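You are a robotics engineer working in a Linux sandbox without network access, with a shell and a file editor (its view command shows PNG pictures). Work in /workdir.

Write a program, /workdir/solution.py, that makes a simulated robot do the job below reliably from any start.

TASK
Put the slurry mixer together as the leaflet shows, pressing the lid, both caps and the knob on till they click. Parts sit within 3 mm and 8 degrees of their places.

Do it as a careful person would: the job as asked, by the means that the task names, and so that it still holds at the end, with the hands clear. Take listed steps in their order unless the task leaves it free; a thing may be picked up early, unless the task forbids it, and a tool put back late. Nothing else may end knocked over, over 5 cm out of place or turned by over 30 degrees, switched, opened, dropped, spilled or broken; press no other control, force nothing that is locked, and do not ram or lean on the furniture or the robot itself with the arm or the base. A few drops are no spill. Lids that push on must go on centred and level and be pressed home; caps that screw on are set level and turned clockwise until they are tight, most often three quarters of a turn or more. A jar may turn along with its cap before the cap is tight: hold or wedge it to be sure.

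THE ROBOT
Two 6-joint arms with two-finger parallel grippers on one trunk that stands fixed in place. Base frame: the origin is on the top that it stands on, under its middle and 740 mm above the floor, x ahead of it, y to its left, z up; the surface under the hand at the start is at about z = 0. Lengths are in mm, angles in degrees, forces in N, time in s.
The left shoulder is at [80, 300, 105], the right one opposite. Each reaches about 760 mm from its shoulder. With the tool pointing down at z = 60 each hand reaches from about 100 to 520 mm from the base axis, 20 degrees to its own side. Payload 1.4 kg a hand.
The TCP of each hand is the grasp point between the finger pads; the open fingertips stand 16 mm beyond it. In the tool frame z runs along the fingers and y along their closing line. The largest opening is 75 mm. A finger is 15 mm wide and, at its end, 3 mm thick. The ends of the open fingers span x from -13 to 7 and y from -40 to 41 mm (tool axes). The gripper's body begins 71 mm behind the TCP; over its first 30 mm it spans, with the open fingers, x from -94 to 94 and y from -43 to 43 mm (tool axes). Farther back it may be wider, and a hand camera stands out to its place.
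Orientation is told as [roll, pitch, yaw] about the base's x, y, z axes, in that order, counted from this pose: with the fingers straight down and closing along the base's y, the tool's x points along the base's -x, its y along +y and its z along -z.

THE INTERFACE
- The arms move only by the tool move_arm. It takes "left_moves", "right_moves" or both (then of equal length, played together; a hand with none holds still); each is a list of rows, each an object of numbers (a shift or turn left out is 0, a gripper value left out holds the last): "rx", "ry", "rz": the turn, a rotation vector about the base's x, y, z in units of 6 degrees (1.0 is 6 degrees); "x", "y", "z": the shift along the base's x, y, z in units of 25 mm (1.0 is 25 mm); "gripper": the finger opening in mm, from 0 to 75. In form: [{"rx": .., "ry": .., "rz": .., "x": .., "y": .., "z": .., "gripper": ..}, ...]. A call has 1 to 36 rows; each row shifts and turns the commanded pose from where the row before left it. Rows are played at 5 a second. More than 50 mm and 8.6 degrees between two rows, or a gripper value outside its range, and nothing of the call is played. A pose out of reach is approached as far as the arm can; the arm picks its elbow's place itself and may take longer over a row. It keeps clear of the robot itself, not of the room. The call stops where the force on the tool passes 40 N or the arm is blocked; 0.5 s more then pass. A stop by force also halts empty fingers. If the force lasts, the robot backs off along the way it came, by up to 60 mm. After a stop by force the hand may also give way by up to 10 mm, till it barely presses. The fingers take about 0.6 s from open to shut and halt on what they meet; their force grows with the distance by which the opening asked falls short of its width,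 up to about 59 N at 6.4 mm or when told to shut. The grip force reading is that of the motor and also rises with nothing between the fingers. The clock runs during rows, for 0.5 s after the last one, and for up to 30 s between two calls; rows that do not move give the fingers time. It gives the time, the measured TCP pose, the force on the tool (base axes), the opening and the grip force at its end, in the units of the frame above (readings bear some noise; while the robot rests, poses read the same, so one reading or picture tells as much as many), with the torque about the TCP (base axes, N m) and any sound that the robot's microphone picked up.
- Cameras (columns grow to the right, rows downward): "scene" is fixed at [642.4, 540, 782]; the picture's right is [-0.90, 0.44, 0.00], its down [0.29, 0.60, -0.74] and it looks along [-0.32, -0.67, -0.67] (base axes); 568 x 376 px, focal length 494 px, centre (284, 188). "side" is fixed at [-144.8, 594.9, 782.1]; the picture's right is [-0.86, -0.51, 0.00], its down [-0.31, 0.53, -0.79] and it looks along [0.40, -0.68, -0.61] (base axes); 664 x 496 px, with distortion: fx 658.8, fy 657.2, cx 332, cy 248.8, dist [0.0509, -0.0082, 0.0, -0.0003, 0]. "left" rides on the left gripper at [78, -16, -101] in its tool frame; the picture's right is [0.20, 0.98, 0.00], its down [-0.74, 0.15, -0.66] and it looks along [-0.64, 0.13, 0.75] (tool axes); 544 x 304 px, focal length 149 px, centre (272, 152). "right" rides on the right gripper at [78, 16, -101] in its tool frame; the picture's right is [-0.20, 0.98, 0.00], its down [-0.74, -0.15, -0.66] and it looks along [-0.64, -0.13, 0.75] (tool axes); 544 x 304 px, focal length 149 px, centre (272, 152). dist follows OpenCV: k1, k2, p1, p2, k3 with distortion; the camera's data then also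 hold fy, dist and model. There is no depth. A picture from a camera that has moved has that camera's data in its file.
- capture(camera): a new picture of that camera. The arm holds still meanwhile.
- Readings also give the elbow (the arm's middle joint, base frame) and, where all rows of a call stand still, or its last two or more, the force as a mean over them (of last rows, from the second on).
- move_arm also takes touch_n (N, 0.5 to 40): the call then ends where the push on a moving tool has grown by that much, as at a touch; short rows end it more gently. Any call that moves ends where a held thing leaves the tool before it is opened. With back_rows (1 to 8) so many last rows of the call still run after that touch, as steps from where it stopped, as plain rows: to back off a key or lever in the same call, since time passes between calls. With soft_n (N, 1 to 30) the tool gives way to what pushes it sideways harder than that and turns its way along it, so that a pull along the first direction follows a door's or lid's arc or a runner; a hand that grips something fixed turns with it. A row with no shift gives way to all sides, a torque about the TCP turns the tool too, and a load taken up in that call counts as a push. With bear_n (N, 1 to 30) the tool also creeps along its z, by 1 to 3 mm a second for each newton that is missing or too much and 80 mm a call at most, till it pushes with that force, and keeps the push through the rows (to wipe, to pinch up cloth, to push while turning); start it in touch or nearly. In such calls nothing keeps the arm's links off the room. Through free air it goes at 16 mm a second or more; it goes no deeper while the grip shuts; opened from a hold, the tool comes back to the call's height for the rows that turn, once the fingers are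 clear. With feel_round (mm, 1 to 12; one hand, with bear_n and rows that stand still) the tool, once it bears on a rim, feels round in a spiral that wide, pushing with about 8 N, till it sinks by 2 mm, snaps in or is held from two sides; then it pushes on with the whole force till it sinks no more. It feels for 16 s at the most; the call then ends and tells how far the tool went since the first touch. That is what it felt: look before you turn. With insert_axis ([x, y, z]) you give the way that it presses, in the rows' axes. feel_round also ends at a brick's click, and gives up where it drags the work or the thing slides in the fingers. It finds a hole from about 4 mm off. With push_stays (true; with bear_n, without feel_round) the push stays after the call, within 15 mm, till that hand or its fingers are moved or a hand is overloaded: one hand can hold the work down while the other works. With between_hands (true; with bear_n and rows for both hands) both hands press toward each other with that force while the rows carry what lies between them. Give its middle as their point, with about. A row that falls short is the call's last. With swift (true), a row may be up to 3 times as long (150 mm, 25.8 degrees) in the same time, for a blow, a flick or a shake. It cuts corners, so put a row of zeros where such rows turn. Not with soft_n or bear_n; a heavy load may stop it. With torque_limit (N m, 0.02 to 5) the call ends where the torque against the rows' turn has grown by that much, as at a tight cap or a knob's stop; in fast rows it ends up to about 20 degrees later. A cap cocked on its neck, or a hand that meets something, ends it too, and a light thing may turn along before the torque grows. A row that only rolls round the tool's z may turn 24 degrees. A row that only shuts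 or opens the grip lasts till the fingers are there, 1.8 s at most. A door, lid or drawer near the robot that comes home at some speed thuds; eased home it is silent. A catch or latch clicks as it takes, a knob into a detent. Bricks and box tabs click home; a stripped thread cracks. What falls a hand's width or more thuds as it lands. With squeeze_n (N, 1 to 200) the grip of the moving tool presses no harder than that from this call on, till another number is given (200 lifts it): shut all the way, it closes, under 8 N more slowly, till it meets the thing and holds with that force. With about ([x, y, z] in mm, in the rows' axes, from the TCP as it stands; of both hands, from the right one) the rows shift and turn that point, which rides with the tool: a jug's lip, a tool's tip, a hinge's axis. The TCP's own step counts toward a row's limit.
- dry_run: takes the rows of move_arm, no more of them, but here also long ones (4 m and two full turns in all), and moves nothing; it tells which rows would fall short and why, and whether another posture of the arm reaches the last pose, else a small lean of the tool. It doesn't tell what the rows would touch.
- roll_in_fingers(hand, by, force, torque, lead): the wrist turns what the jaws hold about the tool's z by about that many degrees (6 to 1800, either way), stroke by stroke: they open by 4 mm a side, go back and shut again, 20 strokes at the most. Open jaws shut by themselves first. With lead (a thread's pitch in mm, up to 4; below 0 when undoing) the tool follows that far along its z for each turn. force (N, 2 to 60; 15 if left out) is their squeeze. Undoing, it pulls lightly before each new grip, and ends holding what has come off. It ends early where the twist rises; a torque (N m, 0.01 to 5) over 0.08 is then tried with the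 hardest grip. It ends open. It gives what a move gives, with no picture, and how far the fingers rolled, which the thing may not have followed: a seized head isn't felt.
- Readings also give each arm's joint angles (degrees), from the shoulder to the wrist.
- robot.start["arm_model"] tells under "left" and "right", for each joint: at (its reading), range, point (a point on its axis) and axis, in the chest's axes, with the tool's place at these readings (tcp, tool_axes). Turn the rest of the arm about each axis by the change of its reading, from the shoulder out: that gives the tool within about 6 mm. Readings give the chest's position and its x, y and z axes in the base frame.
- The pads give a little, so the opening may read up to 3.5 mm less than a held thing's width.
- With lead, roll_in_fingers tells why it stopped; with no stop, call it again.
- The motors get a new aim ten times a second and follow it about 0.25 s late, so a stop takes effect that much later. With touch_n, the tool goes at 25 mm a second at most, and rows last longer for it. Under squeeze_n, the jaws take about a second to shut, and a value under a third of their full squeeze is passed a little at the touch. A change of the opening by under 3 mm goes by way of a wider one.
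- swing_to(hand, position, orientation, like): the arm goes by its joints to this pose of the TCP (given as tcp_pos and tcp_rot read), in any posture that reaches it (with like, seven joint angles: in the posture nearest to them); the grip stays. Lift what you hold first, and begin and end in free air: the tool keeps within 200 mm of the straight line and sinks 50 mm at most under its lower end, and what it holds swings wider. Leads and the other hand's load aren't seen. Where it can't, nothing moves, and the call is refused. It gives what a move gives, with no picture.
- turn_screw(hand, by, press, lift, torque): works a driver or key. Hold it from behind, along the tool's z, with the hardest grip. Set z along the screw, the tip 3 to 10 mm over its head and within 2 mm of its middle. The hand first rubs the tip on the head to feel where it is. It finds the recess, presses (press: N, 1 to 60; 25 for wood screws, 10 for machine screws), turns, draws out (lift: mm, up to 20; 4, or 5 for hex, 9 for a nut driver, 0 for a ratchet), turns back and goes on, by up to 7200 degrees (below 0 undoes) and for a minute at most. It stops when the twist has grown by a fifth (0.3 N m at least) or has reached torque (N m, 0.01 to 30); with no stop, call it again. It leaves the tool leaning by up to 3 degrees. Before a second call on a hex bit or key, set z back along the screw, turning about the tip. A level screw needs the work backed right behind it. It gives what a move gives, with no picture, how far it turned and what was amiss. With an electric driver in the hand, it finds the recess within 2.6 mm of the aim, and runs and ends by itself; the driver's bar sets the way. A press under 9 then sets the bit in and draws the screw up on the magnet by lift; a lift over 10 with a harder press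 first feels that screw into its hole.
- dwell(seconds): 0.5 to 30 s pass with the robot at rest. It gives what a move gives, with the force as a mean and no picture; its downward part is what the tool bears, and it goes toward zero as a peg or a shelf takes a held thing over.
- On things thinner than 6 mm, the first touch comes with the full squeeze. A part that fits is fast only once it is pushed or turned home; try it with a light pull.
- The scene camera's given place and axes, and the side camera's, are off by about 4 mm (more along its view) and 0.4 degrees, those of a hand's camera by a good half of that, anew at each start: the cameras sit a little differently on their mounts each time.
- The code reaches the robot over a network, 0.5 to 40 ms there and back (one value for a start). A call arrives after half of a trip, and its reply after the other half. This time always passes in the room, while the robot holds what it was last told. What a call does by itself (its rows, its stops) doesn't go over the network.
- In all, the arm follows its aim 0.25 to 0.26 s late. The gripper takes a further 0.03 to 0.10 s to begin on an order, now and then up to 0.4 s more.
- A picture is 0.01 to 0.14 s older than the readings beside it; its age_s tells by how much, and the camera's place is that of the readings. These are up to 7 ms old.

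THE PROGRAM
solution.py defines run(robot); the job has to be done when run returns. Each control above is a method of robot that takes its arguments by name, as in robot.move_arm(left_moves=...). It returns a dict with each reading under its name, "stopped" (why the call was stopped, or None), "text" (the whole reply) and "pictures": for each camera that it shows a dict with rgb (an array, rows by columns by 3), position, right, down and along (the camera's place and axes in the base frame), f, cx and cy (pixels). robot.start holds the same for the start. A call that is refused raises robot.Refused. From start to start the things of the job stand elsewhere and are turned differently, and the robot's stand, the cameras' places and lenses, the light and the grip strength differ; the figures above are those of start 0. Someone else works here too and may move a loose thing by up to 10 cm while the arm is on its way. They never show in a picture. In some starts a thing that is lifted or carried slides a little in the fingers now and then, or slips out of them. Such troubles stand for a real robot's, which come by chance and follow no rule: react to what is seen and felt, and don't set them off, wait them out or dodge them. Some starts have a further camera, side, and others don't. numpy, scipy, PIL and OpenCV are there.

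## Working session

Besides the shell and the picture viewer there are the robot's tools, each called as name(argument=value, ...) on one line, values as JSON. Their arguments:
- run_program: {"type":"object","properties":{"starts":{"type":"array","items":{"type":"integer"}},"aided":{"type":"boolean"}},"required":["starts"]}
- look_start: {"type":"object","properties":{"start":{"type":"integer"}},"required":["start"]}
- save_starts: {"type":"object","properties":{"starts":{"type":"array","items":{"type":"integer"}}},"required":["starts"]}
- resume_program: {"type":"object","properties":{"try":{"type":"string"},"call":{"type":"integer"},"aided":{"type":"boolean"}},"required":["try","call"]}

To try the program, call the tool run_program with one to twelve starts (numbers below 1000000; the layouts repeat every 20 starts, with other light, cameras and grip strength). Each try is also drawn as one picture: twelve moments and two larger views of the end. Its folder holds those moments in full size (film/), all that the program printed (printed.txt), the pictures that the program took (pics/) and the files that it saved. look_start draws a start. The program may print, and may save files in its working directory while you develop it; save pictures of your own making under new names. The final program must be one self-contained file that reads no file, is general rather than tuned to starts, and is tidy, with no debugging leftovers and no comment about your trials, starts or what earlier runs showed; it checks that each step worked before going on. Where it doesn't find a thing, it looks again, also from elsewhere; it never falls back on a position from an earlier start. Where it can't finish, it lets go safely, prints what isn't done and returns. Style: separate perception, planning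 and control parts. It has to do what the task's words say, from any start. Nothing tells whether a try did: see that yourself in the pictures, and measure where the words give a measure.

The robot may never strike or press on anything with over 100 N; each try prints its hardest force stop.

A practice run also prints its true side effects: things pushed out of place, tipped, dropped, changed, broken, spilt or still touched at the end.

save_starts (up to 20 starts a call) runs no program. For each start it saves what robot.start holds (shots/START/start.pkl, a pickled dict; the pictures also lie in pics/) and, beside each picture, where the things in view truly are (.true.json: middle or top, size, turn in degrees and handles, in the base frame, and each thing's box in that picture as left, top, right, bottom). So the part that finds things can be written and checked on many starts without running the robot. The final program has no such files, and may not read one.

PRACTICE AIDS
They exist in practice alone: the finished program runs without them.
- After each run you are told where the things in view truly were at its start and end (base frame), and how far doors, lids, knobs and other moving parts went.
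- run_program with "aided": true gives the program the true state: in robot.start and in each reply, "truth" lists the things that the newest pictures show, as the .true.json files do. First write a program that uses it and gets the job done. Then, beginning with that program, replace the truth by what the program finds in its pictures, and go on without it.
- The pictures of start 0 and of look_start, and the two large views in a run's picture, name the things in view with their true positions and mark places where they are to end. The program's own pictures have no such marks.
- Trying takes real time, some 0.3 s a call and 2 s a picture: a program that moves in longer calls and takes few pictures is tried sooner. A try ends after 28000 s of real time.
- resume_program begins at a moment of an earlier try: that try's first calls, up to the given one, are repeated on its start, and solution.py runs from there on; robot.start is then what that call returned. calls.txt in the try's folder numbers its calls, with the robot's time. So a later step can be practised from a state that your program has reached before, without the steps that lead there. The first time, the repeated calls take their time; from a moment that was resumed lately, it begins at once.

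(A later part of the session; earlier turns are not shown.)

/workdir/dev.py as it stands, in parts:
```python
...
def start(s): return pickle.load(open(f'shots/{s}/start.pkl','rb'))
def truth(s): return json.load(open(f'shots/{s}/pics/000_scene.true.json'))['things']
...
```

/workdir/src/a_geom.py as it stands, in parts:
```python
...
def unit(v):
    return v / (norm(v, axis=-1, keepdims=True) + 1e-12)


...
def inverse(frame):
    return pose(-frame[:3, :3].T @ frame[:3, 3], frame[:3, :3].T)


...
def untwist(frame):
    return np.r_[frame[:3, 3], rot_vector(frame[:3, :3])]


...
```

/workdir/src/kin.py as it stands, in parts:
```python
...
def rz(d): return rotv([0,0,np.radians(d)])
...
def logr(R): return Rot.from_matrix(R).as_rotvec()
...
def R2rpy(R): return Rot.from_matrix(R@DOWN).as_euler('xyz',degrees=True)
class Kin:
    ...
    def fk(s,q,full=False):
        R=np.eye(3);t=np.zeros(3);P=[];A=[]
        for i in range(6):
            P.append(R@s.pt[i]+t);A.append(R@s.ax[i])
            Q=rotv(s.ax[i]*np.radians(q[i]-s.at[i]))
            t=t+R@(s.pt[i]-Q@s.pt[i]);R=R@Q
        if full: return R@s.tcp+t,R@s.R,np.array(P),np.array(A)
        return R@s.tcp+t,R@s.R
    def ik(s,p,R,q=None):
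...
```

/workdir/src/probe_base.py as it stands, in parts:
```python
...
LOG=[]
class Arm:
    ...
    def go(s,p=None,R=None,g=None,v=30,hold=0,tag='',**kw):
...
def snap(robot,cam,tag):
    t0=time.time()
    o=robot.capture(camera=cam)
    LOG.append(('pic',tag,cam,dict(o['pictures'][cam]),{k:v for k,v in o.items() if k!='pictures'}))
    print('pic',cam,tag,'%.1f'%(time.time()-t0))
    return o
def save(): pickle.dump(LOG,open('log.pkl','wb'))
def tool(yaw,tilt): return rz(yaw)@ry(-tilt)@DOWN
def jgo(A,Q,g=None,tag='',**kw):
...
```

View /workdir/v/a.png

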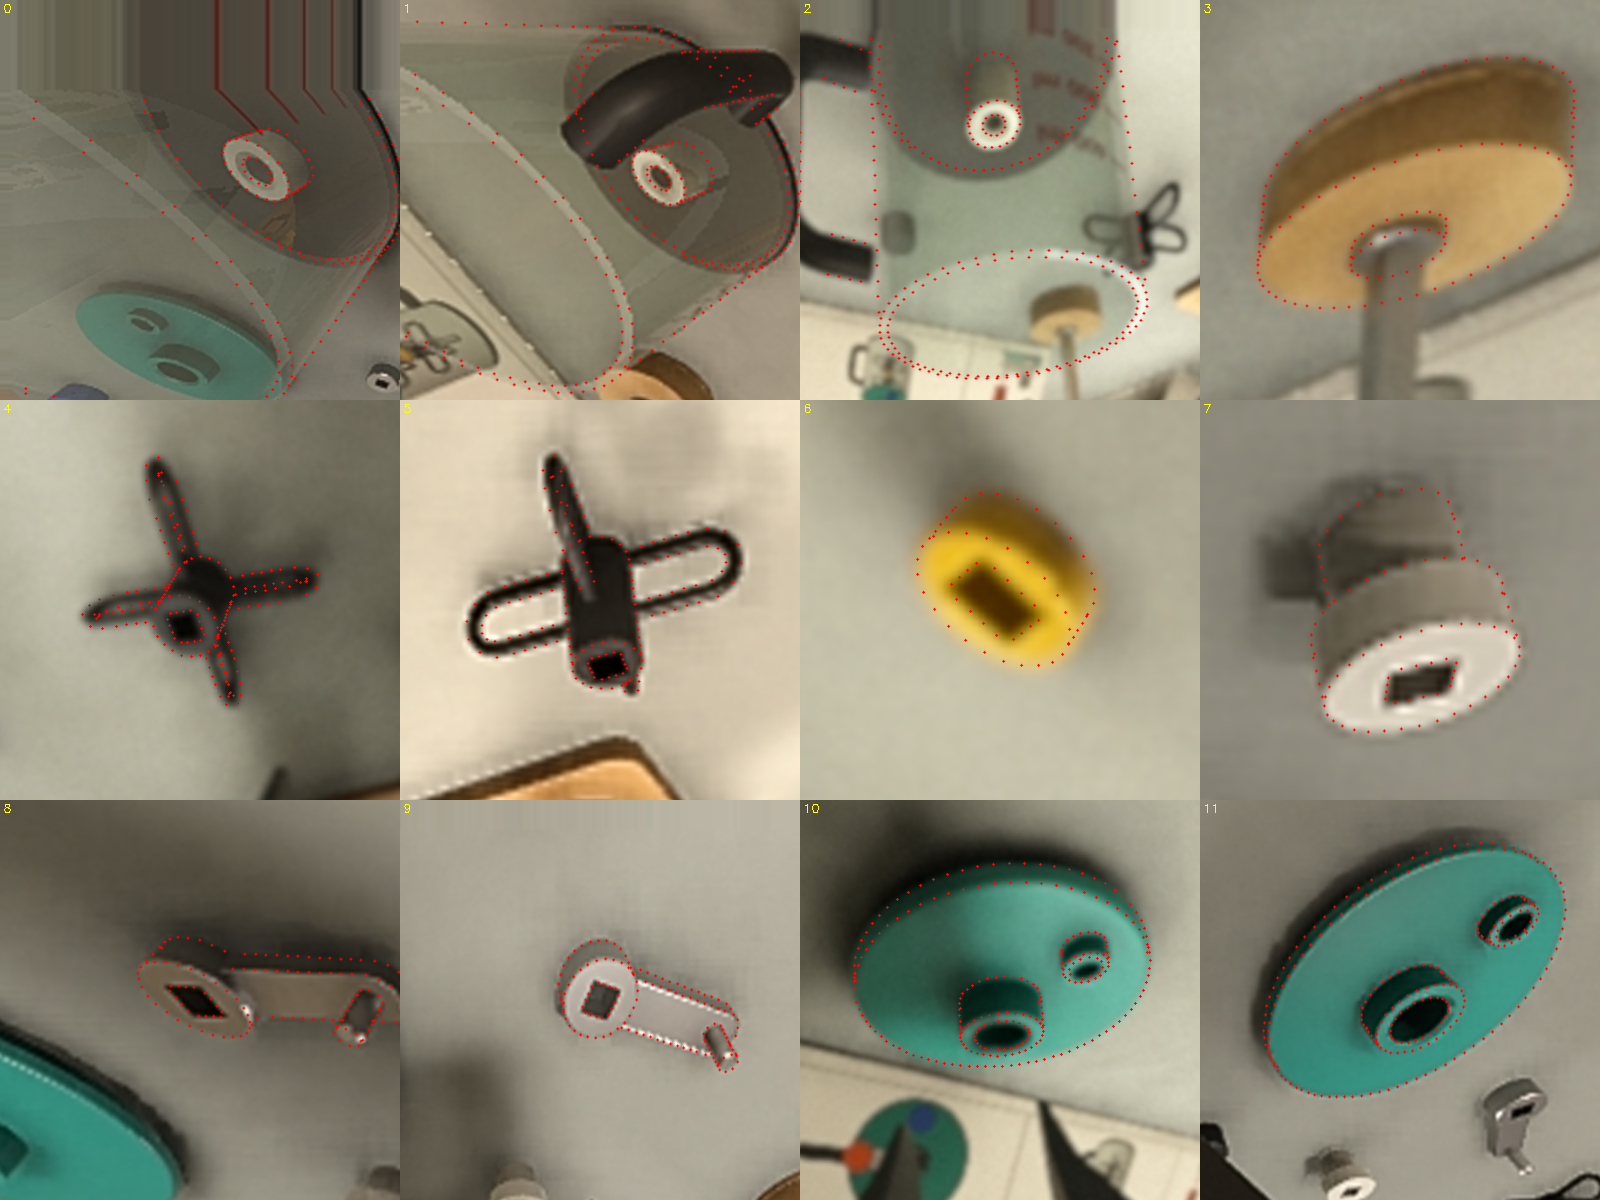

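```bash
cd /workdir; cat > cal3.py <<'E'
from cal1 import *
Z=pickle.load(open('v/poses.pkl','rb'))
def feats(K,e):
    s,h,o,told,fr,H,qq,mv=e
    q=np.array(o[h+'_joint angles'])[[0,1,3,4,5,6]];p,R,P,A=K.fk(q,True);c=told[:3,3];Rc=told[:3,:3]
    col=lambda a,pt:np.r_[Rc.T@np.radians(np.cross(a,c-pt)),Rc.T@a]
    J=np.array([col(a,pt) for a,pt in zip(A,P)]).T
    ms=[((P[1]+P[2])/2,1.47,2),((P[2]+P[3])/2,.98,3),((P[3]+P[4])/2,.47,4),(P[5],.4,5),(p-R[:,2]*90,.7,6)]
    tg=np.array([sum(A[j]@np.cross(x-P[j],[0,0,-9.81*m]) for x,m,n in ms if j<n)/1000 for j in range(6)])
    qc=mv[6][-1] if len(mv)>6 else K.ik(mv[3],mv[4],q)[0]
    ok=abs(qc-q).max()<3.5
    F={'off':J*1.5,'mount':np.diag([2,2,2,.3,.3,.3]),'flex':J*tg*[0,.2,.2,1,1,0],'lash':J*np.tanh((qc-q)*5)*.3,'glash':J*np.tanh(tg/.05)*.3,
     'scale':J*(q-[30,0,90,50,90,0])/57*1,'quad':J*((q-[30,0,90,50,90,0])/57)**2*.5,
     'base':np.array([col(a,P[0])*.5 for a in np.eye(3)]+[np.r_[Rc.T@a,0,0,0]*2 for a in np.eye(3)]).T,
     'link':np.array([np.r_[Rc.T@unit(P[j+1]-P[j]),0,0,0] for j in range(5)]).T,
     'skew':np.array([col(a,P[j])*.3 for j in (1,2,3,4) for a in [unit(np.cross(A[j],P[j+1]-P[j])),unit(P[j+1]-P[j])]]).T}
    return F,untwist(inverse(told)@fr),np.linalg.inv(H)*9,ok,J,q,tg,qc
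if __name__=='__main__':
  G={}
  for e in Z:
    if e[6]>.5: G.setdefault(e[:2],[]).append(feats(Kin(start(e[0]),e[1]),e))
  for names in ['off mount','off mount flex','off mount flex lash','off mount flex glash','off mount flex lash glash','off mount flex glash scale','off mount flex glash base','off mount flex glash link','off mount flex glash skew','off mount flex glash lash scale quad base link skew']:
    print(names)
    for key,L in G.items():
        L=[l for l in L if l[3]]
        if len(L)<20: continue
        X=[np.concatenate([l[0][n] for n in names.split()],1) for l in L];W=[np.linalg.inv(l[2]+np.diag([.3,.3,.3,.08,.08,.08])**2) for l in L]
        H=sum(x.T@w@x for x,w in zip(X,W))+np.eye(X[0].shape[1]);b=sum(x.T@w@l[1] for x,w,l in zip(X,W,L))
        r=np.array([l[1]-x@np.linalg.solve(H-x.T@w@x,b-x.T@w@l[1]) for x,w,l in zip(X,W,L)])
        print('  ',key,len(L),1.48*np.median(abs(r),0),np.linalg.solve(H,b) if names=='off mount flex lash glash' else '')
E
python3 cal3.py
```

```text
off mount
   (0, 'right') 29 [1.57 1.09 0.93 0.19 0.22 0.16] 
   (13, 'left') 26 [2.6  1.59 2.47 0.19 0.29 0.33] 
off mount flex
   (0, 'right') 29 [1.55 0.74 0.99 0.22 0.31 0.2 ] 
   (13, 'left') 26 [2.84 1.7  2.24 0.17 0.31 0.4 ] 
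off mount flex lash
   (0, 'right') 29 [0.99 0.99 1.15 0.22 0.21 0.28] 
   (13, 'left') 26 [2.81 1.37 2.36 0.16 0.29 0.27] 
off mount flex glash
   (0, 'right') 29 [1.5  0.85 1.03 0.2  0.28 0.18] 
   (13, 'left') 26 [2.89 1.73 2.28 0.19 0.32 0.43] 
off mount flex lash glash
   (0, 'right') 29 [1.09 1.03 0.96 0.23 0.23 0.27] [-0.43  0.15 -1.49  0.7  -0.61 -0.16 -0.27 -0.29 -0.64 -0.41  0.59  0.41  0.   -0.02  1.87  0.08 -0.99  0.   -0.93 -0.25  0.06 -0.03 -0.79 -0.33  0.    0.03 -0.3   0.45  0.8   1.23]
   (13, 'left') 26 [2.8  1.37 2.36 0.18 0.27 0.29] [-0.92  1.   -1.13  1.88  0.18 -0.16  0.95  0.26 -1.24  0.07 -1.2  -1.42  0.   -0.25  0.96  0.35  0.56  0.   -0.6   0.01  0.12 -0.01 -0.76 -0.06  0.    0.2  -0.23  0.43  0.33  0.58]
off mount flex glash scale
   (0, 'right') 29 [1.12 1.13 1.19 0.23 0.27 0.28] 
   (13, 'left') 26 [2.97 1.83 2.38 0.3  0.41 0.39] 
off mount flex glash base
   (0, 'right') 29 [0.87 0.51 0.61 0.16 0.18 0.15] 
   (13, 'left') 26 [0.77 0.88 0.59 0.16 0.23 0.21] 
off mount flex glash link
   (0, 'right') 29 [1.56 0.52 1.03 0.22 0.27 0.14] 
   (13, 'left') 26 [2.84 1.57 2.41 0.17 0.34 0.4 ] 
off mount flex glash skew
   (0, 'right') 29 [1.43 1.23 0.98 0.2  0.18 0.15] 
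   (13, 'left') 26 [2.52 1.61 2.   0.34 0.29 0.27] 
off mount flex glash lash scale quad base link skew
   (0, 'right') 29 [0.37 0.24 0.43 0.12 0.1  0.08] 
   (13, 'left') 26 [0.73 0.74 0.59 0.15 0.13 0.13] 
```

```bash
cd /workdir; python3 - <<'E'
s=open('cal3.py').read()
s=s.replace("L=[l for l in L if l[3]]","pass").replace("'lash':J*np.tanh((qc-q)*5)*.3","'lash':J*np.tanh(mv[6][-1]-mv[6][0] if len(mv)>6 else 0)*.3")
import re
s=re.sub(r"for names in \[.*\]:","for names in ['off mount base']+['off mount base '+x for x in ['flex','flex lash','flex glash','flex scale','flex link','flex skew','flex lash glash','flex lash glash scale','flex lash glash link skew','flex lash glash link skew scale quad']]:",s)
s=s.replace("""        print('  ',key,len(L),1.48*np.median(abs(r),0),np.linalg.solve(H,b) if names=='off mount flex lash glash' else '')""","""        RR.append(r);EV+=sum(l[1]@w@l[1] for w,l in zip(W,L))-b@np.linalg.solve(H,b)+np.linalg.slogdet(H)[1]
        if names=='off mount base flex lash glash scale': print('  ',key,len(L),1.48*np.median(abs(r),0),'\\n',*[f'{n}{x.round(1)}' for n,x in zip(names.split(),np.linalg.solve(H,b).reshape(-1,6))])
    print(names,1.48*np.median(abs(np.concatenate(RR)),0),round(EV))""").replace("    print(names)\n","    RR=[];EV=0\n")
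open('cal3.py','w').write(s)
E
python3 cal3.py
```

```text
off mount base [0.85 0.88 0.84 0.23 0.21 0.18] 3064
off mount base flex [0.75 0.7  0.73 0.19 0.21 0.16] 2624
off mount base flex lash [0.54 0.54 0.58 0.16 0.11 0.11] 1782
off mount base flex glash [0.74 0.7  0.66 0.18 0.21 0.16] 2604
off mount base flex scale [0.68 0.69 0.73 0.19 0.23 0.15] 2633
off mount base flex link [0.77 0.66 0.68 0.18 0.21 0.16] 2628
off mount base flex skew [0.8  0.71 0.73 0.19 0.22 0.15] 2609
off mount base flex lash glash [0.52 0.53 0.56 0.17 0.12 0.11] 1807
   (0, 'right') 29 [0.4  0.26 0.35 0.12 0.07 0.07] 
 off[-0.2 -0.2  0.3  0.6 -0.8 -0. ] mount[ 0.2  0.1 -1.3 -0.  -0.  -0.1] base[ 0.4 -1.4 -0.1  2.9 -0.5 -1. ] flex[0.  0.3 0.  0.5 0.6 0. ] lash[-0.6 -0.1 -0.  -0.1 -0.6 -0.3] glash[ 0.  -0.   0.1  0.3  0.1  0. ] scale[ 0.  -0.2 -0.   0.2  0.1  0. ]
   (3, 'right') 47 [0.55 0.62 0.5  0.16 0.15 0.15] 
 off[-0.4  0.5  0.1 -0.2 -1.6  0.1] mount[-0.3 -0.2  0.6 -0.3 -0.6 -0.3] base[-0.1 -2.6 -0.1  0.8 -0.9 -0.6] flex[0.  0.1 0.3 0.4 0.8 0. ] lash[-0.4 -0.2 -0.1 -0.  -0.5 -0.5] glash[ 0.   0.3  0.   0.1 -0.1 -0.1] scale[-0.   0.3 -0.  -0.2  0.1  0. ]
   (7, 'right') 43 [0.57 0.71 0.81 0.15 0.2  0.14] 
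 off[ 0.2  0.6 -0.4  1.   0.9  0.4] mount[0.3 1.6 1.9 1.5 0.6 0.6] base[ 0.2 -2.5  0.1  4.9  0.4 -1.3] flex[ 0.  -0.2  1.2  0.3 -0.3  0. ] lash[-0.5 -0.1 -0.1 -0.1 -0.3 -0.1] glash[ 0.   0.1 -0.1  0.1  0.3 -0.1] scale[ 0.   0.8  0.1  0.2  0.4 -0.1]
   (13, 'right') 42 [0.63 0.51 0.94 0.19 0.2  0.11] 
 off[ 0.2  0.3  0.3 -0.4  1.1  0.9] mount[-0.5  0.3  0.4  0.   0.6  1. ] base[-0.1 -2.6  0.1  0.4  0.5 -0.3] flex[ 0.   0.3  0.1  0.3 -0.   0. ] lash[-0.5 -0.2 -0.1 -0.3 -0.5 -0.2] glash[0.  0.1 0.1 0.2 0.2 0.2] scale[-0.1 -0.1  0.1  0.2 -0.1  0.1]
   (13, 'left') 26 [0.68 0.62 0.54 0.17 0.1  0.13] 
 off[-0.   0.3 -0.   2.3 -0.   0.6] mount[ 0.3 -0.6 -1.8 -0.1  0.2 -0.1] base[ 0.2 -0.4  0.   6.9  0.9 -1.4] flex[ 0.  -0.3 -0.2  0.4  0.6  0. ] lash[-0.6 -0.2 -0.  -0.1 -0.6 -0.1] glash[ 0.   0.1 -0.   0.5  0.1 -0.2] scale[-0.   0.7  0.  -0.1  0.1 -0.1]
off mount base flex lash glash scale [0.55 0.51 0.56 0.16 0.11 0.12] 1905
off mount base flex lash glash link skew [0.52 0.44 0.53 0.16 0.14 0.11] 1880
off mount base flex lash glash link skew scale quad [0.56 0.51 0.56 0.15 0.12 0.11] 2022
```

```bash
cd /workdir; python3 -c "
from dev import *
for s in (5,18,19): print([(t['name'],t['centre'],t['size']) for t in truth(s)[11:]])"; cat > src/p4.py <<'E'
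def run(robot):
  try:
    A=Arm(robot,'right');B=Arm(robot,'left');K=A.K
    A.go([330,-280,130],tool(0,10),g=0,hold=3)
    rng=np.random.default_rng(0);n=0;t0=time.time()
    while n<500:
        b=rng.uniform(-60,90);p=np.array([60,-300,0])+rz(b)[:,0]*rng.uniform(70,260)+[0,0,rng.choice([15,50,90])]
        if n>420: p=rng.uniform([80,-80,15],[180,80,100]);b=np.degrees(np.arctan2(p[1]+300,p[0]-60))
        R=tool(b+rng.uniform(-115,115),rng.uniform(-30,40));q,m=K.ik(p,R,A.q)
        if m<3: continue
        n+=1
        row=dict(zip(['x','y','z','rx','ry','rz'],map(float,np.r_[(p-A.cp)/25,np.degrees(logr(R@A.cR.T))/6])))
        o=robot.dry_run(right_moves=[row]);LOG.append(('dry',q,o))
    print(time.time()-t0)
    A.go([270,-290,40],tool(0,15),hold=2);A.go([270,-290,10],tool(0,15),v=4,hold=2)
    q=A.q.copy();p,R,P,X=K.fk(q,True)
    for F in [0,5,10,15,20,25,30,0]:
        tau=np.cross(X,p+16*R[:,2]-P)@[0,0,-F/1000];qc=q+np.degrees(tau/[80,80,80,10,10,10]);q0,_=K.ik(A.cp,A.cR,q)
        o=jgo(A,[q0+(qc-q0)*a for a in [.2,.4,.6,.8,1,1,1,1,1]]);print(F,qc-q,A.q-q,A.p,o.get('right_mean force'),o['right_wrist_torque'],o['stopped'])
    A.go([270,-290,100],tool(0,15));A.go([260,-150,200],tool(35,22));A.go([250,-60,170],tool(45,22),g=20,hold=3)
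    B.go([330,250,200],tool(0,25),g=0);B.go([290,40,150],tool(-10,28),hold=4)
    for c in ['left','right','scene','side']: snap(robot,c,'f')
    o=robot.swing_to(hand='right',position=[250,-65,175],orientation=list(R2rpy(tool(45,22))));print(o['text'])
  finally: save()
E
cat src/kin.py src/probe_base.py src/p4.py > solution.py
```

```text
[('skewer rack', [361.0, 345.0, 94.0], [200.0, 200.0, 188.0]), ('broccoli crown', [386.0, 179.0, 29.0], [39.0, 44.0, 38.0]), ('pineapple chunk', [312.0, 179.0, 18.0], [38.0, 38.0, 16.0]), ('steel skewer', [411.0, 483.0, 90.0], [12.0, 12.0, 169.0]), ('broccoli crown', [386.0, 107.0, 29.0], [39.0, 44.0, 38.0])]
[('broccoli crown', [386.0, 279.0, 29.0], [39.0, 44.0, 38.0]), ('broccoli crown', [386.0, 207.0, 29.0], [39.0, 44.0, 38.0]), ('pineapple chunk', [312.0, 279.0, 18.0], [38.0, 38.0, 16.0]), ('pineapple chunk', [313.0, 206.0, 18.0], [38.0, 38.0, 16.0]), ('vegetable board', [314.0, 207.0, 5.0], [215.0, 215.0, 10.0])]
[('broccoli crown', [386.0, 279.0, 29.0], [39.0, 44.0, 38.0]), ('broccoli crown', [386.0, 207.0, 29.0], [39.0, 44.0, 38.0]), ('pineapple chunk', [312.0, 279.0, 18.0], [38.0, 38.0, 16.0]), ('pineapple chunk', [313.0, 206.0, 18.0], [38.0, 38.0, 16.0]), ('vegetable board', [314.0, 207.0, 5.0], [215.0, 215.0, 10.0])]
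```

run_program(starts=[9], aided=true)

```text
start 9: the program crashed; ended at 34 s after 521 calls; force stops 0; side effects: none; picture: runs/006_start9/film.png
truly, at the start (base frame, mm): mixer jug middle [334.0, -122.0, 55.0], turned -92.0 degrees; square shaft middle [466.0, 0.0, 81.0], turned -90.0 degrees; wire beater middle [242.0, 41.0, 15.0], turned -101.0 degrees; beater spacer middle [258.0, -162.0, 6.0], turned -22.0 degrees; wire beater middle [368.0, 31.0, 15.0], turned -66.0 degrees; shaft bush middle [194.0, -311.0, 12.0], turned -42.0 degrees; mixer crank middle [436.0, -140.0, 12.0], turned 55.0 degrees; mixer lid middle [387.0, -300.0, 13.0], turned 43.0 degrees; shaft cap middle [141.0, -47.0, 8.0], turned 113.0 degrees; crank knob middle [176.0, -97.0, 14.0], turned 123.0 degrees; spout cap middle [125.0, -213.0, 8.0], turned 95.0 degrees; broccoli crown middle [386.0, 279.0, 29.0], turned -146.0 degrees; broccoli crown middle [386.0, 207.0, 29.0], turned -99.0 degrees; pineapple chunk middle [312.0, 279.0, 18.0], turned -177.0 degrees; pineapple chunk middle [313.0, 206.0, 18.0], turned -130.0 degrees; vegetable board middle [314.0, 207.0, 5.0], turned -90.0 degrees
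truly, at the end (base frame, mm): mixer jug middle [334.0, -122.0, 55.0], turned -92.0 degrees; square shaft middle [466.0, 0.0, 81.0], turned -90.0 degrees; wire beater middle [242.0, 41.0, 15.0], turned -101.0 degrees; beater spacer middle [258.0, -162.0, 6.0], turned -22.0 degrees; wire beater middle [368.0, 31.0, 15.0], turned -66.0 degrees; shaft bush middle [194.0, -311.0, 12.0], turned -42.0 degrees; mixer crank middle [436.0, -140.0, 12.0], turned 55.0 degrees; mixer lid middle [387.0, -300.0, 13.0], turned 43.0 degrees; shaft cap middle [141.0, -47.0, 8.0], turned 113.0 degrees; crank knob middle [176.0, -97.0, 14.0], turned 123.0 degrees; spout cap middle [125.0, -213.0, 8.0], turned 95.0 degrees; pineapple chunk middle [314.0, 133.0, 18.0], turned -83.0 degrees; mushroom cap middle [242.0, 135.0, 21.0], turned -145.0 degrees; broccoli crown middle [386.0, 135.0, 29.0], turned -52.0 degrees; pineapple chunk middle [313.0, 206.0, 18.0], turned -130.0 degrees; mushroom cap middle [242.0, 207.0, 21.0], turned 168.0 degrees
cmd [ 270. -290.   40.] err [-2.7  4.2  0.5] [0.8 1.7 0.3] f [3.1 0.7 2.1] w 0.0 None [] 0.8
right  t 8.0 cmd [ 270. -290.   10.] err [-0.5  3.8  5.7] [ 0.9 -0.2  0.2] f [-0.7 -0.3  3.2] w 0.0 None [] 1.4
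0 [0. 0. 0. 0. 0. 0.] [ 0.   0.   0.   0.  -0.2  0. ] [ 269.3 -285.9   15.6] [-0.03, 1.19, 0.36] [0.03, 0.0, -0.02] None
5 [ 0.   0.7  0.9  0.7  0.1 -0. ] [ 0.1  0.2  0.2  0.1 -0.1  0. ] [ 267.7 -285.6   13.9] [0.08, 0.1, 2.14] [0.04, -0.02, 0.03] None
10 [ 0.   1.4  1.8  1.4  0.1 -0. ] [ 0.1  0.3  0.2  0.1 -0.2  0. ] [ 267.4 -285.6   13.7] [-0.34, 0.41, 8.9] [-0.04, -0.05, 0.0] None
15 [ 0.   2.1  2.7  2.2  0.2 -0.1] [ 0.   0.3  0.3  0.1 -0.2  0. ] [ 267.2 -285.9   13.4] [1.94, 0.98, 12.88] [-0.04, -0.01, -0.06] None
20 [ 0.   2.8  3.7  2.9  0.3 -0.1] [ 0.   0.4  0.2  0.2 -0.2  0. ] [ 267.  -286.3   13.3] None [0.0, -0.17, -0.06] None
25 [ 0.   3.5  4.6  3.6  0.3 -0.1] [ 0.   0.4  0.2  0.2 -0.2  0. ] [ 267.  -286.3   13.3] [-1.56, 0.97, 12.71] [-0.03, -0.14, -0.02] None
30 [ 0.   4.2  5.5  4.3  0.4 -0.1] [ 0.   0.4  0.2  0.2 -0.2  0. ] [ 267.  -286.3   13.3] [-1.4, 0.56, 12.49] [-0.03, -0.1, -0.04] None
0 [0. 0. 0. 0. 0. 0.] [ 0.1  0.1 -0.7 -2.7 -0.2  0. ] [ 285.2 -284.8   19.8] [-0.16, 0.01, -2.57] [0.0, 0.11, 0.03] None
right  t 26.4 cmd [ 270. -290.  100.] err [37.4  5.6  7.2] [ 1.2 -7.9  0.2] f [ 0.5  0.6 -3. ] w 0.0 None [] 0.8
right  t 28.1 cmd [ 260. -150.  200.] err [30.7  0.8 11.2] [ 5.4 -6.4 -1.1] f [-2.9 -2.4 -5. ] w 0.0 None [] 1.2
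right  t 30.1 cmd [250. -60. 170.] err [22.  -6.   8.1] [ 3.8 -2.5  0.6] f [-2.  -4.6 -3.5] w 20.0 None [] 1.0
left  t 31.4 cmd [330. 250. 200.] err [-2.7  0.1  1.5] [-0.7  1.3 -1.5] f [ 2.7 -0.3  4.7] w 0.0 None [] 0.6
left  t 33.5 cmd [290.  40. 150.] err [-2.5 31.6  3.5] [0.9 2.  0.5] f [-2.   4.5 -2.9] w 0.0 None [] 1.1
pic left f 0.4
pic right f 0.5
pic scene f 0.3
pic side f 0.6
Traceback (most recent call last):
  File "solution.py", line 103, in run
    o=robot.swing_to(hand='right',position=[250,-65,175],orientation=list(R2rpy(tool(45,22))));print(o['text'])
Refused: it found no way there; nothing moved
```

```bash
cd /workdir && ls -la . src runs v | head -120 && cat src/kin.py src/probe_base.py src/p4.py
```

```text
.:
total 76
drwxr-xr-x  8 agent agent 4096 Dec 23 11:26 .
drwxr-xr-x 22 root  root  4096 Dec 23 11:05 ..
-rw-r--r--  1 agent agent 3566 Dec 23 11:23 cal1.py
-rw-r--r--  1 agent agent 3282 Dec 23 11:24 cal2.py
-rw-r--r--  1 agent agent 2433 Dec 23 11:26 cal3.py
-rw-r--r--  1 agent agent 1715 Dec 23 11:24 dev.py
-rw-r--r--  1 agent agent 2082 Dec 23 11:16 mont.py
drwxr-xr-x  2 agent agent 4096 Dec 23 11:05 pics
drwxr-xr-x 11 agent agent 4096 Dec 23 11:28 runs
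drwxr-xr-x 22 agent agent 4096 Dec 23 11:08 shots
-rw-r--r--  1 agent agent 2372 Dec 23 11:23 shp.py
-rw-r--r--  1 agent agent 5390 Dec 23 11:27 solution.py
drwxr-xr-x  2 agent agent 4096 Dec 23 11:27 src
drwxr-xr-x  3 agent agent 4096 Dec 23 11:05 start0
-rw-r--r--  1 agent agent  583 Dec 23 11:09 t1.py
-rw-r--r--  1 agent agent  711 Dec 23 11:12 t2.py
-rw-r--r--  1 agent agent 1553 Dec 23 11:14 t3.py
drwxr-xr-x  2 agent agent 4096 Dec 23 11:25 v

runs:
total 44
drwxr-xr-x 11 agent agent 4096 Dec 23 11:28 .
drwxr-xr-x  8 agent agent 4096 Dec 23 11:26 ..
drwxr-xr-x  4 agent agent 4096 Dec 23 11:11 002_start0
drwxr-xr-x  4 agent agent 4096 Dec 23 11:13 003_start0
drwxr-xr-x  4 agent agent 4096 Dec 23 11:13 003_start1
drwxr-xr-x  4 agent agent 4096 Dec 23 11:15 004_start0
drwxr-xr-x  4 agent agent 4096 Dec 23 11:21 005_start0
drwxr-xr-x  4 agent agent 4096 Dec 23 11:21 005_start13
drwxr-xr-x  4 agent agent 4096 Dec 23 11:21 005_start3
drwxr-xr-x  4 agent agent 4096 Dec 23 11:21 005_start7
drwxr-xr-x  4 agent agent 4096 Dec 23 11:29 006_start9

src:
total 48
drwxr-xr-x 2 agent agent 4096 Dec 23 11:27 .
drwxr-xr-x 8 agent agent 4096 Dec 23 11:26 ..
-rw-r--r-- 1 agent agent 1789 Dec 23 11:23 a_geom.py
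-rw-r--r-- 1 agent agent 3960 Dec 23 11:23 b_shapes.py
-rw-r--r-- 1 agent agent 4214 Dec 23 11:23 c_view.py
-rw-r--r-- 1 agent agent 1720 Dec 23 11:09 kin.py
-rw-r--r-- 1 agent agent 2151 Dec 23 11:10 p1.py
-rw-r--r-- 1 agent agent 1032 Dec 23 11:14 p2.py
-rw-r--r-- 1 agent agent 2424 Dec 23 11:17 p3.py
-rw-r--r-- 1 agent agent 1537 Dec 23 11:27 p4.py
-rw-r--r-- 1 agent agent 2133 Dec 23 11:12 probe_base.py

v:
total 32376
drwxr-xr-x 2 agent agent    4096 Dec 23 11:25 .
drwxr-xr-x 8 agent agent    4096 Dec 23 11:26 ..
-rw-r--r-- 1 agent agent    1525 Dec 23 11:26 D.json
-rw-r--r-- 1 agent agent 1699066 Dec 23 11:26 a.png
-rw-r--r-- 1 agent agent 1733286 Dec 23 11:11 b.png
-rw-r--r-- 1 agent agent 4024225 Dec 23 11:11 c.png
-rw-r--r-- 1 agent agent 6195579 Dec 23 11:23 fit0.pkl
-rw-r--r-- 1 agent agent 5948402 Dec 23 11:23 fit13.pkl
-rw-r--r-- 1 agent agent 6812775 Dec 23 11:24 fit3.pkl
-rw-r--r-- 1 agent agent 5343678 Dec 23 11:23 fit7.pkl
-rw-r--r-- 1 agent agent    2183 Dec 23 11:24 o1
-rw-r--r-- 1 agent agent    1918 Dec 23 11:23 o2
-rw-r--r-- 1 agent agent 1356370 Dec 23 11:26 poses.pkl
import numpy as np
from scipy.spatial.transform import Rotation as Rot

DOWN = np.diag([-1.0, 1.0, -1.0])
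def rotv(v):
    return Rot.from_rotvec(np.asarray(v,float)).as_matrix()
def rz(d): return rotv([0,0,np.radians(d)])
def ry(d): return rotv([0,np.radians(d),0])
def rx(d): return rotv([np.radians(d),0,0])
def logr(R): return Rot.from_matrix(R).as_rotvec()
def rpy2R(rpy): return Rot.from_euler('xyz',rpy,degrees=True).as_matrix()@DOWN
def R2rpy(R): return Rot.from_matrix(R@DOWN).as_euler('xyz',degrees=True)
class Kin:
    def __init__(s,start,hand):
        m=start['arm_model'][hand]; k=[0,1,3,4,5,6]
        c=np.array([0,0,105.])
        s.at=np.array(m['at'])[k]; s.rng=np.array(m['range'])[k]
        s.pt=np.array(m['point'])[k]+c; s.ax=np.array(m['axis'])[k]
        s.ax/=np.linalg.norm(s.ax,axis=1)[:,None]
        s.tcp=np.array(m['tcp'])+c; s.R=Rot.from_matrix(np.array(m['tool_axes']).T).as_matrix()
    def fk(s,q,full=False):
        R=np.eye(3);t=np.zeros(3);P=[];A=[]
        for i in range(6):
            P.append(R@s.pt[i]+t);A.append(R@s.ax[i])
            Q=rotv(s.ax[i]*np.radians(q[i]-s.at[i]))
            t=t+R@(s.pt[i]-Q@s.pt[i]);R=R@Q
        if full: return R@s.tcp+t,R@s.R,np.array(P),np.array(A)
        return R@s.tcp+t,R@s.R
    def ik(s,p,R,q=None):
        q=np.array(s.at if q is None else q,float)
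        for i in range(60):
            p0,R0,P,A=s.fk(q,True)
            e=np.r_[p-p0,200*logr(R@R0.T)]
            if np.linalg.norm(e)<0.02: return q,min((q-s.rng[:,0]).min(),(s.rng[:,1]-q).min())
            J=np.r_[np.cross(A,p0-P).T,200*A.T]
            d=np.degrees(np.linalg.solve(J.T@J+25*np.eye(6),J.T@e))
            q+=d*min(1,20/abs(d).max())
        return q,-99
import pickle, time
np.set_printoptions(precision=1,suppress=True,linewidth=200)
LOG=[]
class Arm:
    def __init__(s,robot,hand,start=None):
        s.r=robot;s.h=hand;s.K=Kin(start or robot.start,hand);s.upd(robot.start);s.cp=s.p.copy();s.cR=s.R.copy()
    def upd(s,o):
        s.o=o;h=s.h
        s.p=np.array(o[h+'_tcp_pos']);s.R=rpy2R(o[h+'_tcp_rot']);s.f=np.array(o[h+'_ft_force']);s.w=o[h+'_gripper_width']
        s.q=np.array(o[h+'_joint angles'])[[0,1,3,4,5,6]]
    def go(s,p=None,R=None,g=None,v=30,hold=0,tag='',**kw):
        p=s.cp if p is None else np.array(p,float);R=s.cR if R is None else R
        d=p-s.cp;w=np.degrees(logr(R@s.cR.T))
        n=int(max(1,np.ceil(np.linalg.norm(d)/v),np.ceil(np.linalg.norm(w)/7)))
        row=dict(zip(['x','y','z','rx','ry','rz'],map(float,np.r_[d/25,w/6]/n)))
        if g is not None: row['gripper']=g
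        t0=time.time()
        o=s.r.move_arm(**{s.h+'_moves':[row]*n+[{'x':0}]*hold},**kw)
        s.cp=p.copy();s.cR=R.copy();s.upd(o)
        print(s.h,tag,'t',o['time'],'cmd',p,'err',s.p-p,np.degrees(logr(s.R@R.T)),'f',s.f,'w',s.w,o['stopped'],list(o.get('pictures',{})),'%.1f'%(time.time()-t0))
        LOG.append(('move',tag,s.h,p.copy(),R.copy(),{k:v for k,v in o.items() if k!='pictures'}))
        return o
def snap(robot,cam,tag):
    t0=time.time()
    o=robot.capture(camera=cam)
    LOG.append(('pic',tag,cam,dict(o['pictures'][cam]),{k:v for k,v in o.items() if k!='pictures'}))
    print('pic',cam,tag,'%.1f'%(time.time()-t0))
    return o
def save(): pickle.dump(LOG,open('log.pkl','wb'))
def tool(yaw,tilt): return rz(yaw)@ry(-tilt)@DOWN
def jgo(A,Q,g=None,tag='',**kw):
    rows=[]
    for q in Q:
        p,R=A.K.fk(q)
        d=p-A.cp;w=np.degrees(logr(R@A.cR.T))
        row=dict(zip(['x','y','z','rx','ry','rz'],map(float,np.r_[d/25,w/6])))
        if g is not None: row['gripper']=g
        rows.append(row);A.cp,A.cR=p,R
    o=A.r.move_arm(**{A.h+'_moves':rows},**kw);A.upd(o)
    LOG.append(('move',tag,A.h,A.cp.copy(),A.cR.copy(),{k:v for k,v in o.items() if k!='pictures'},np.array(Q)))
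    if o['stopped']: print(tag,o['stopped'])
    return o
def run(robot):
  try:
    A=Arm(robot,'right');B=Arm(robot,'left');K=A.K
    A.go([330,-280,130],tool(0,10),g=0,hold=3)
    rng=np.random.default_rng(0);n=0;t0=time.time()
    while n<500:
        b=rng.uniform(-60,90);p=np.array([60,-300,0])+rz(b)[:,0]*rng.uniform(70,260)+[0,0,rng.choice([15,50,90])]
        if n>420: p=rng.uniform([80,-80,15],[180,80,100]);b=np.degrees(np.arctan2(p[1]+300,p[0]-60))
        R=tool(b+rng.uniform(-115,115),rng.uniform(-30,40));q,m=K.ik(p,R,A.q)
        if m<3: continue
        n+=1
        row=dict(zip(['x','y','z','rx','ry','rz'],map(float,np.r_[(p-A.cp)/25,np.degrees(logr(R@A.cR.T))/6])))
        o=robot.dry_run(right_moves=[row]);LOG.append(('dry',q,o))
    print(time.time()-t0)
    A.go([270,-290,40],tool(0,15),hold=2);A.go([270,-290,10],tool(0,15),v=4,hold=2)
    q=A.q.copy();p,R,P,X=K.fk(q,True)
    for F in [0,5,10,15,20,25,30,0]:
        tau=np.cross(X,p+16*R[:,2]-P)@[0,0,-F/1000];qc=q+np.degrees(tau/[80,80,80,10,10,10]);q0,_=K.ik(A.cp,A.cR,q)
        o=jgo(A,[q0+(qc-q0)*a for a in [.2,.4,.6,.8,1,1,1,1,1]]);print(F,qc-q,A.q-q,A.p,o.get('right_mean force'),o['right_wrist_torque'],o['stopped'])
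    A.go([270,-290,100],tool(0,15));A.go([260,-150,200],tool(35,22));A.go([250,-60,170],tool(45,22),g=20,hold=3)
    B.go([330,250,200],tool(0,25),g=0);B.go([290,40,150],tool(-10,28),hold=4)
    for c in ['left','right','scene','side']: snap(robot,c,'f')
    o=robot.swing_to(hand='right',position=[250,-65,175],orientation=list(R2rpy(tool(45,22))));print(o['text'])
  finally: save()
```

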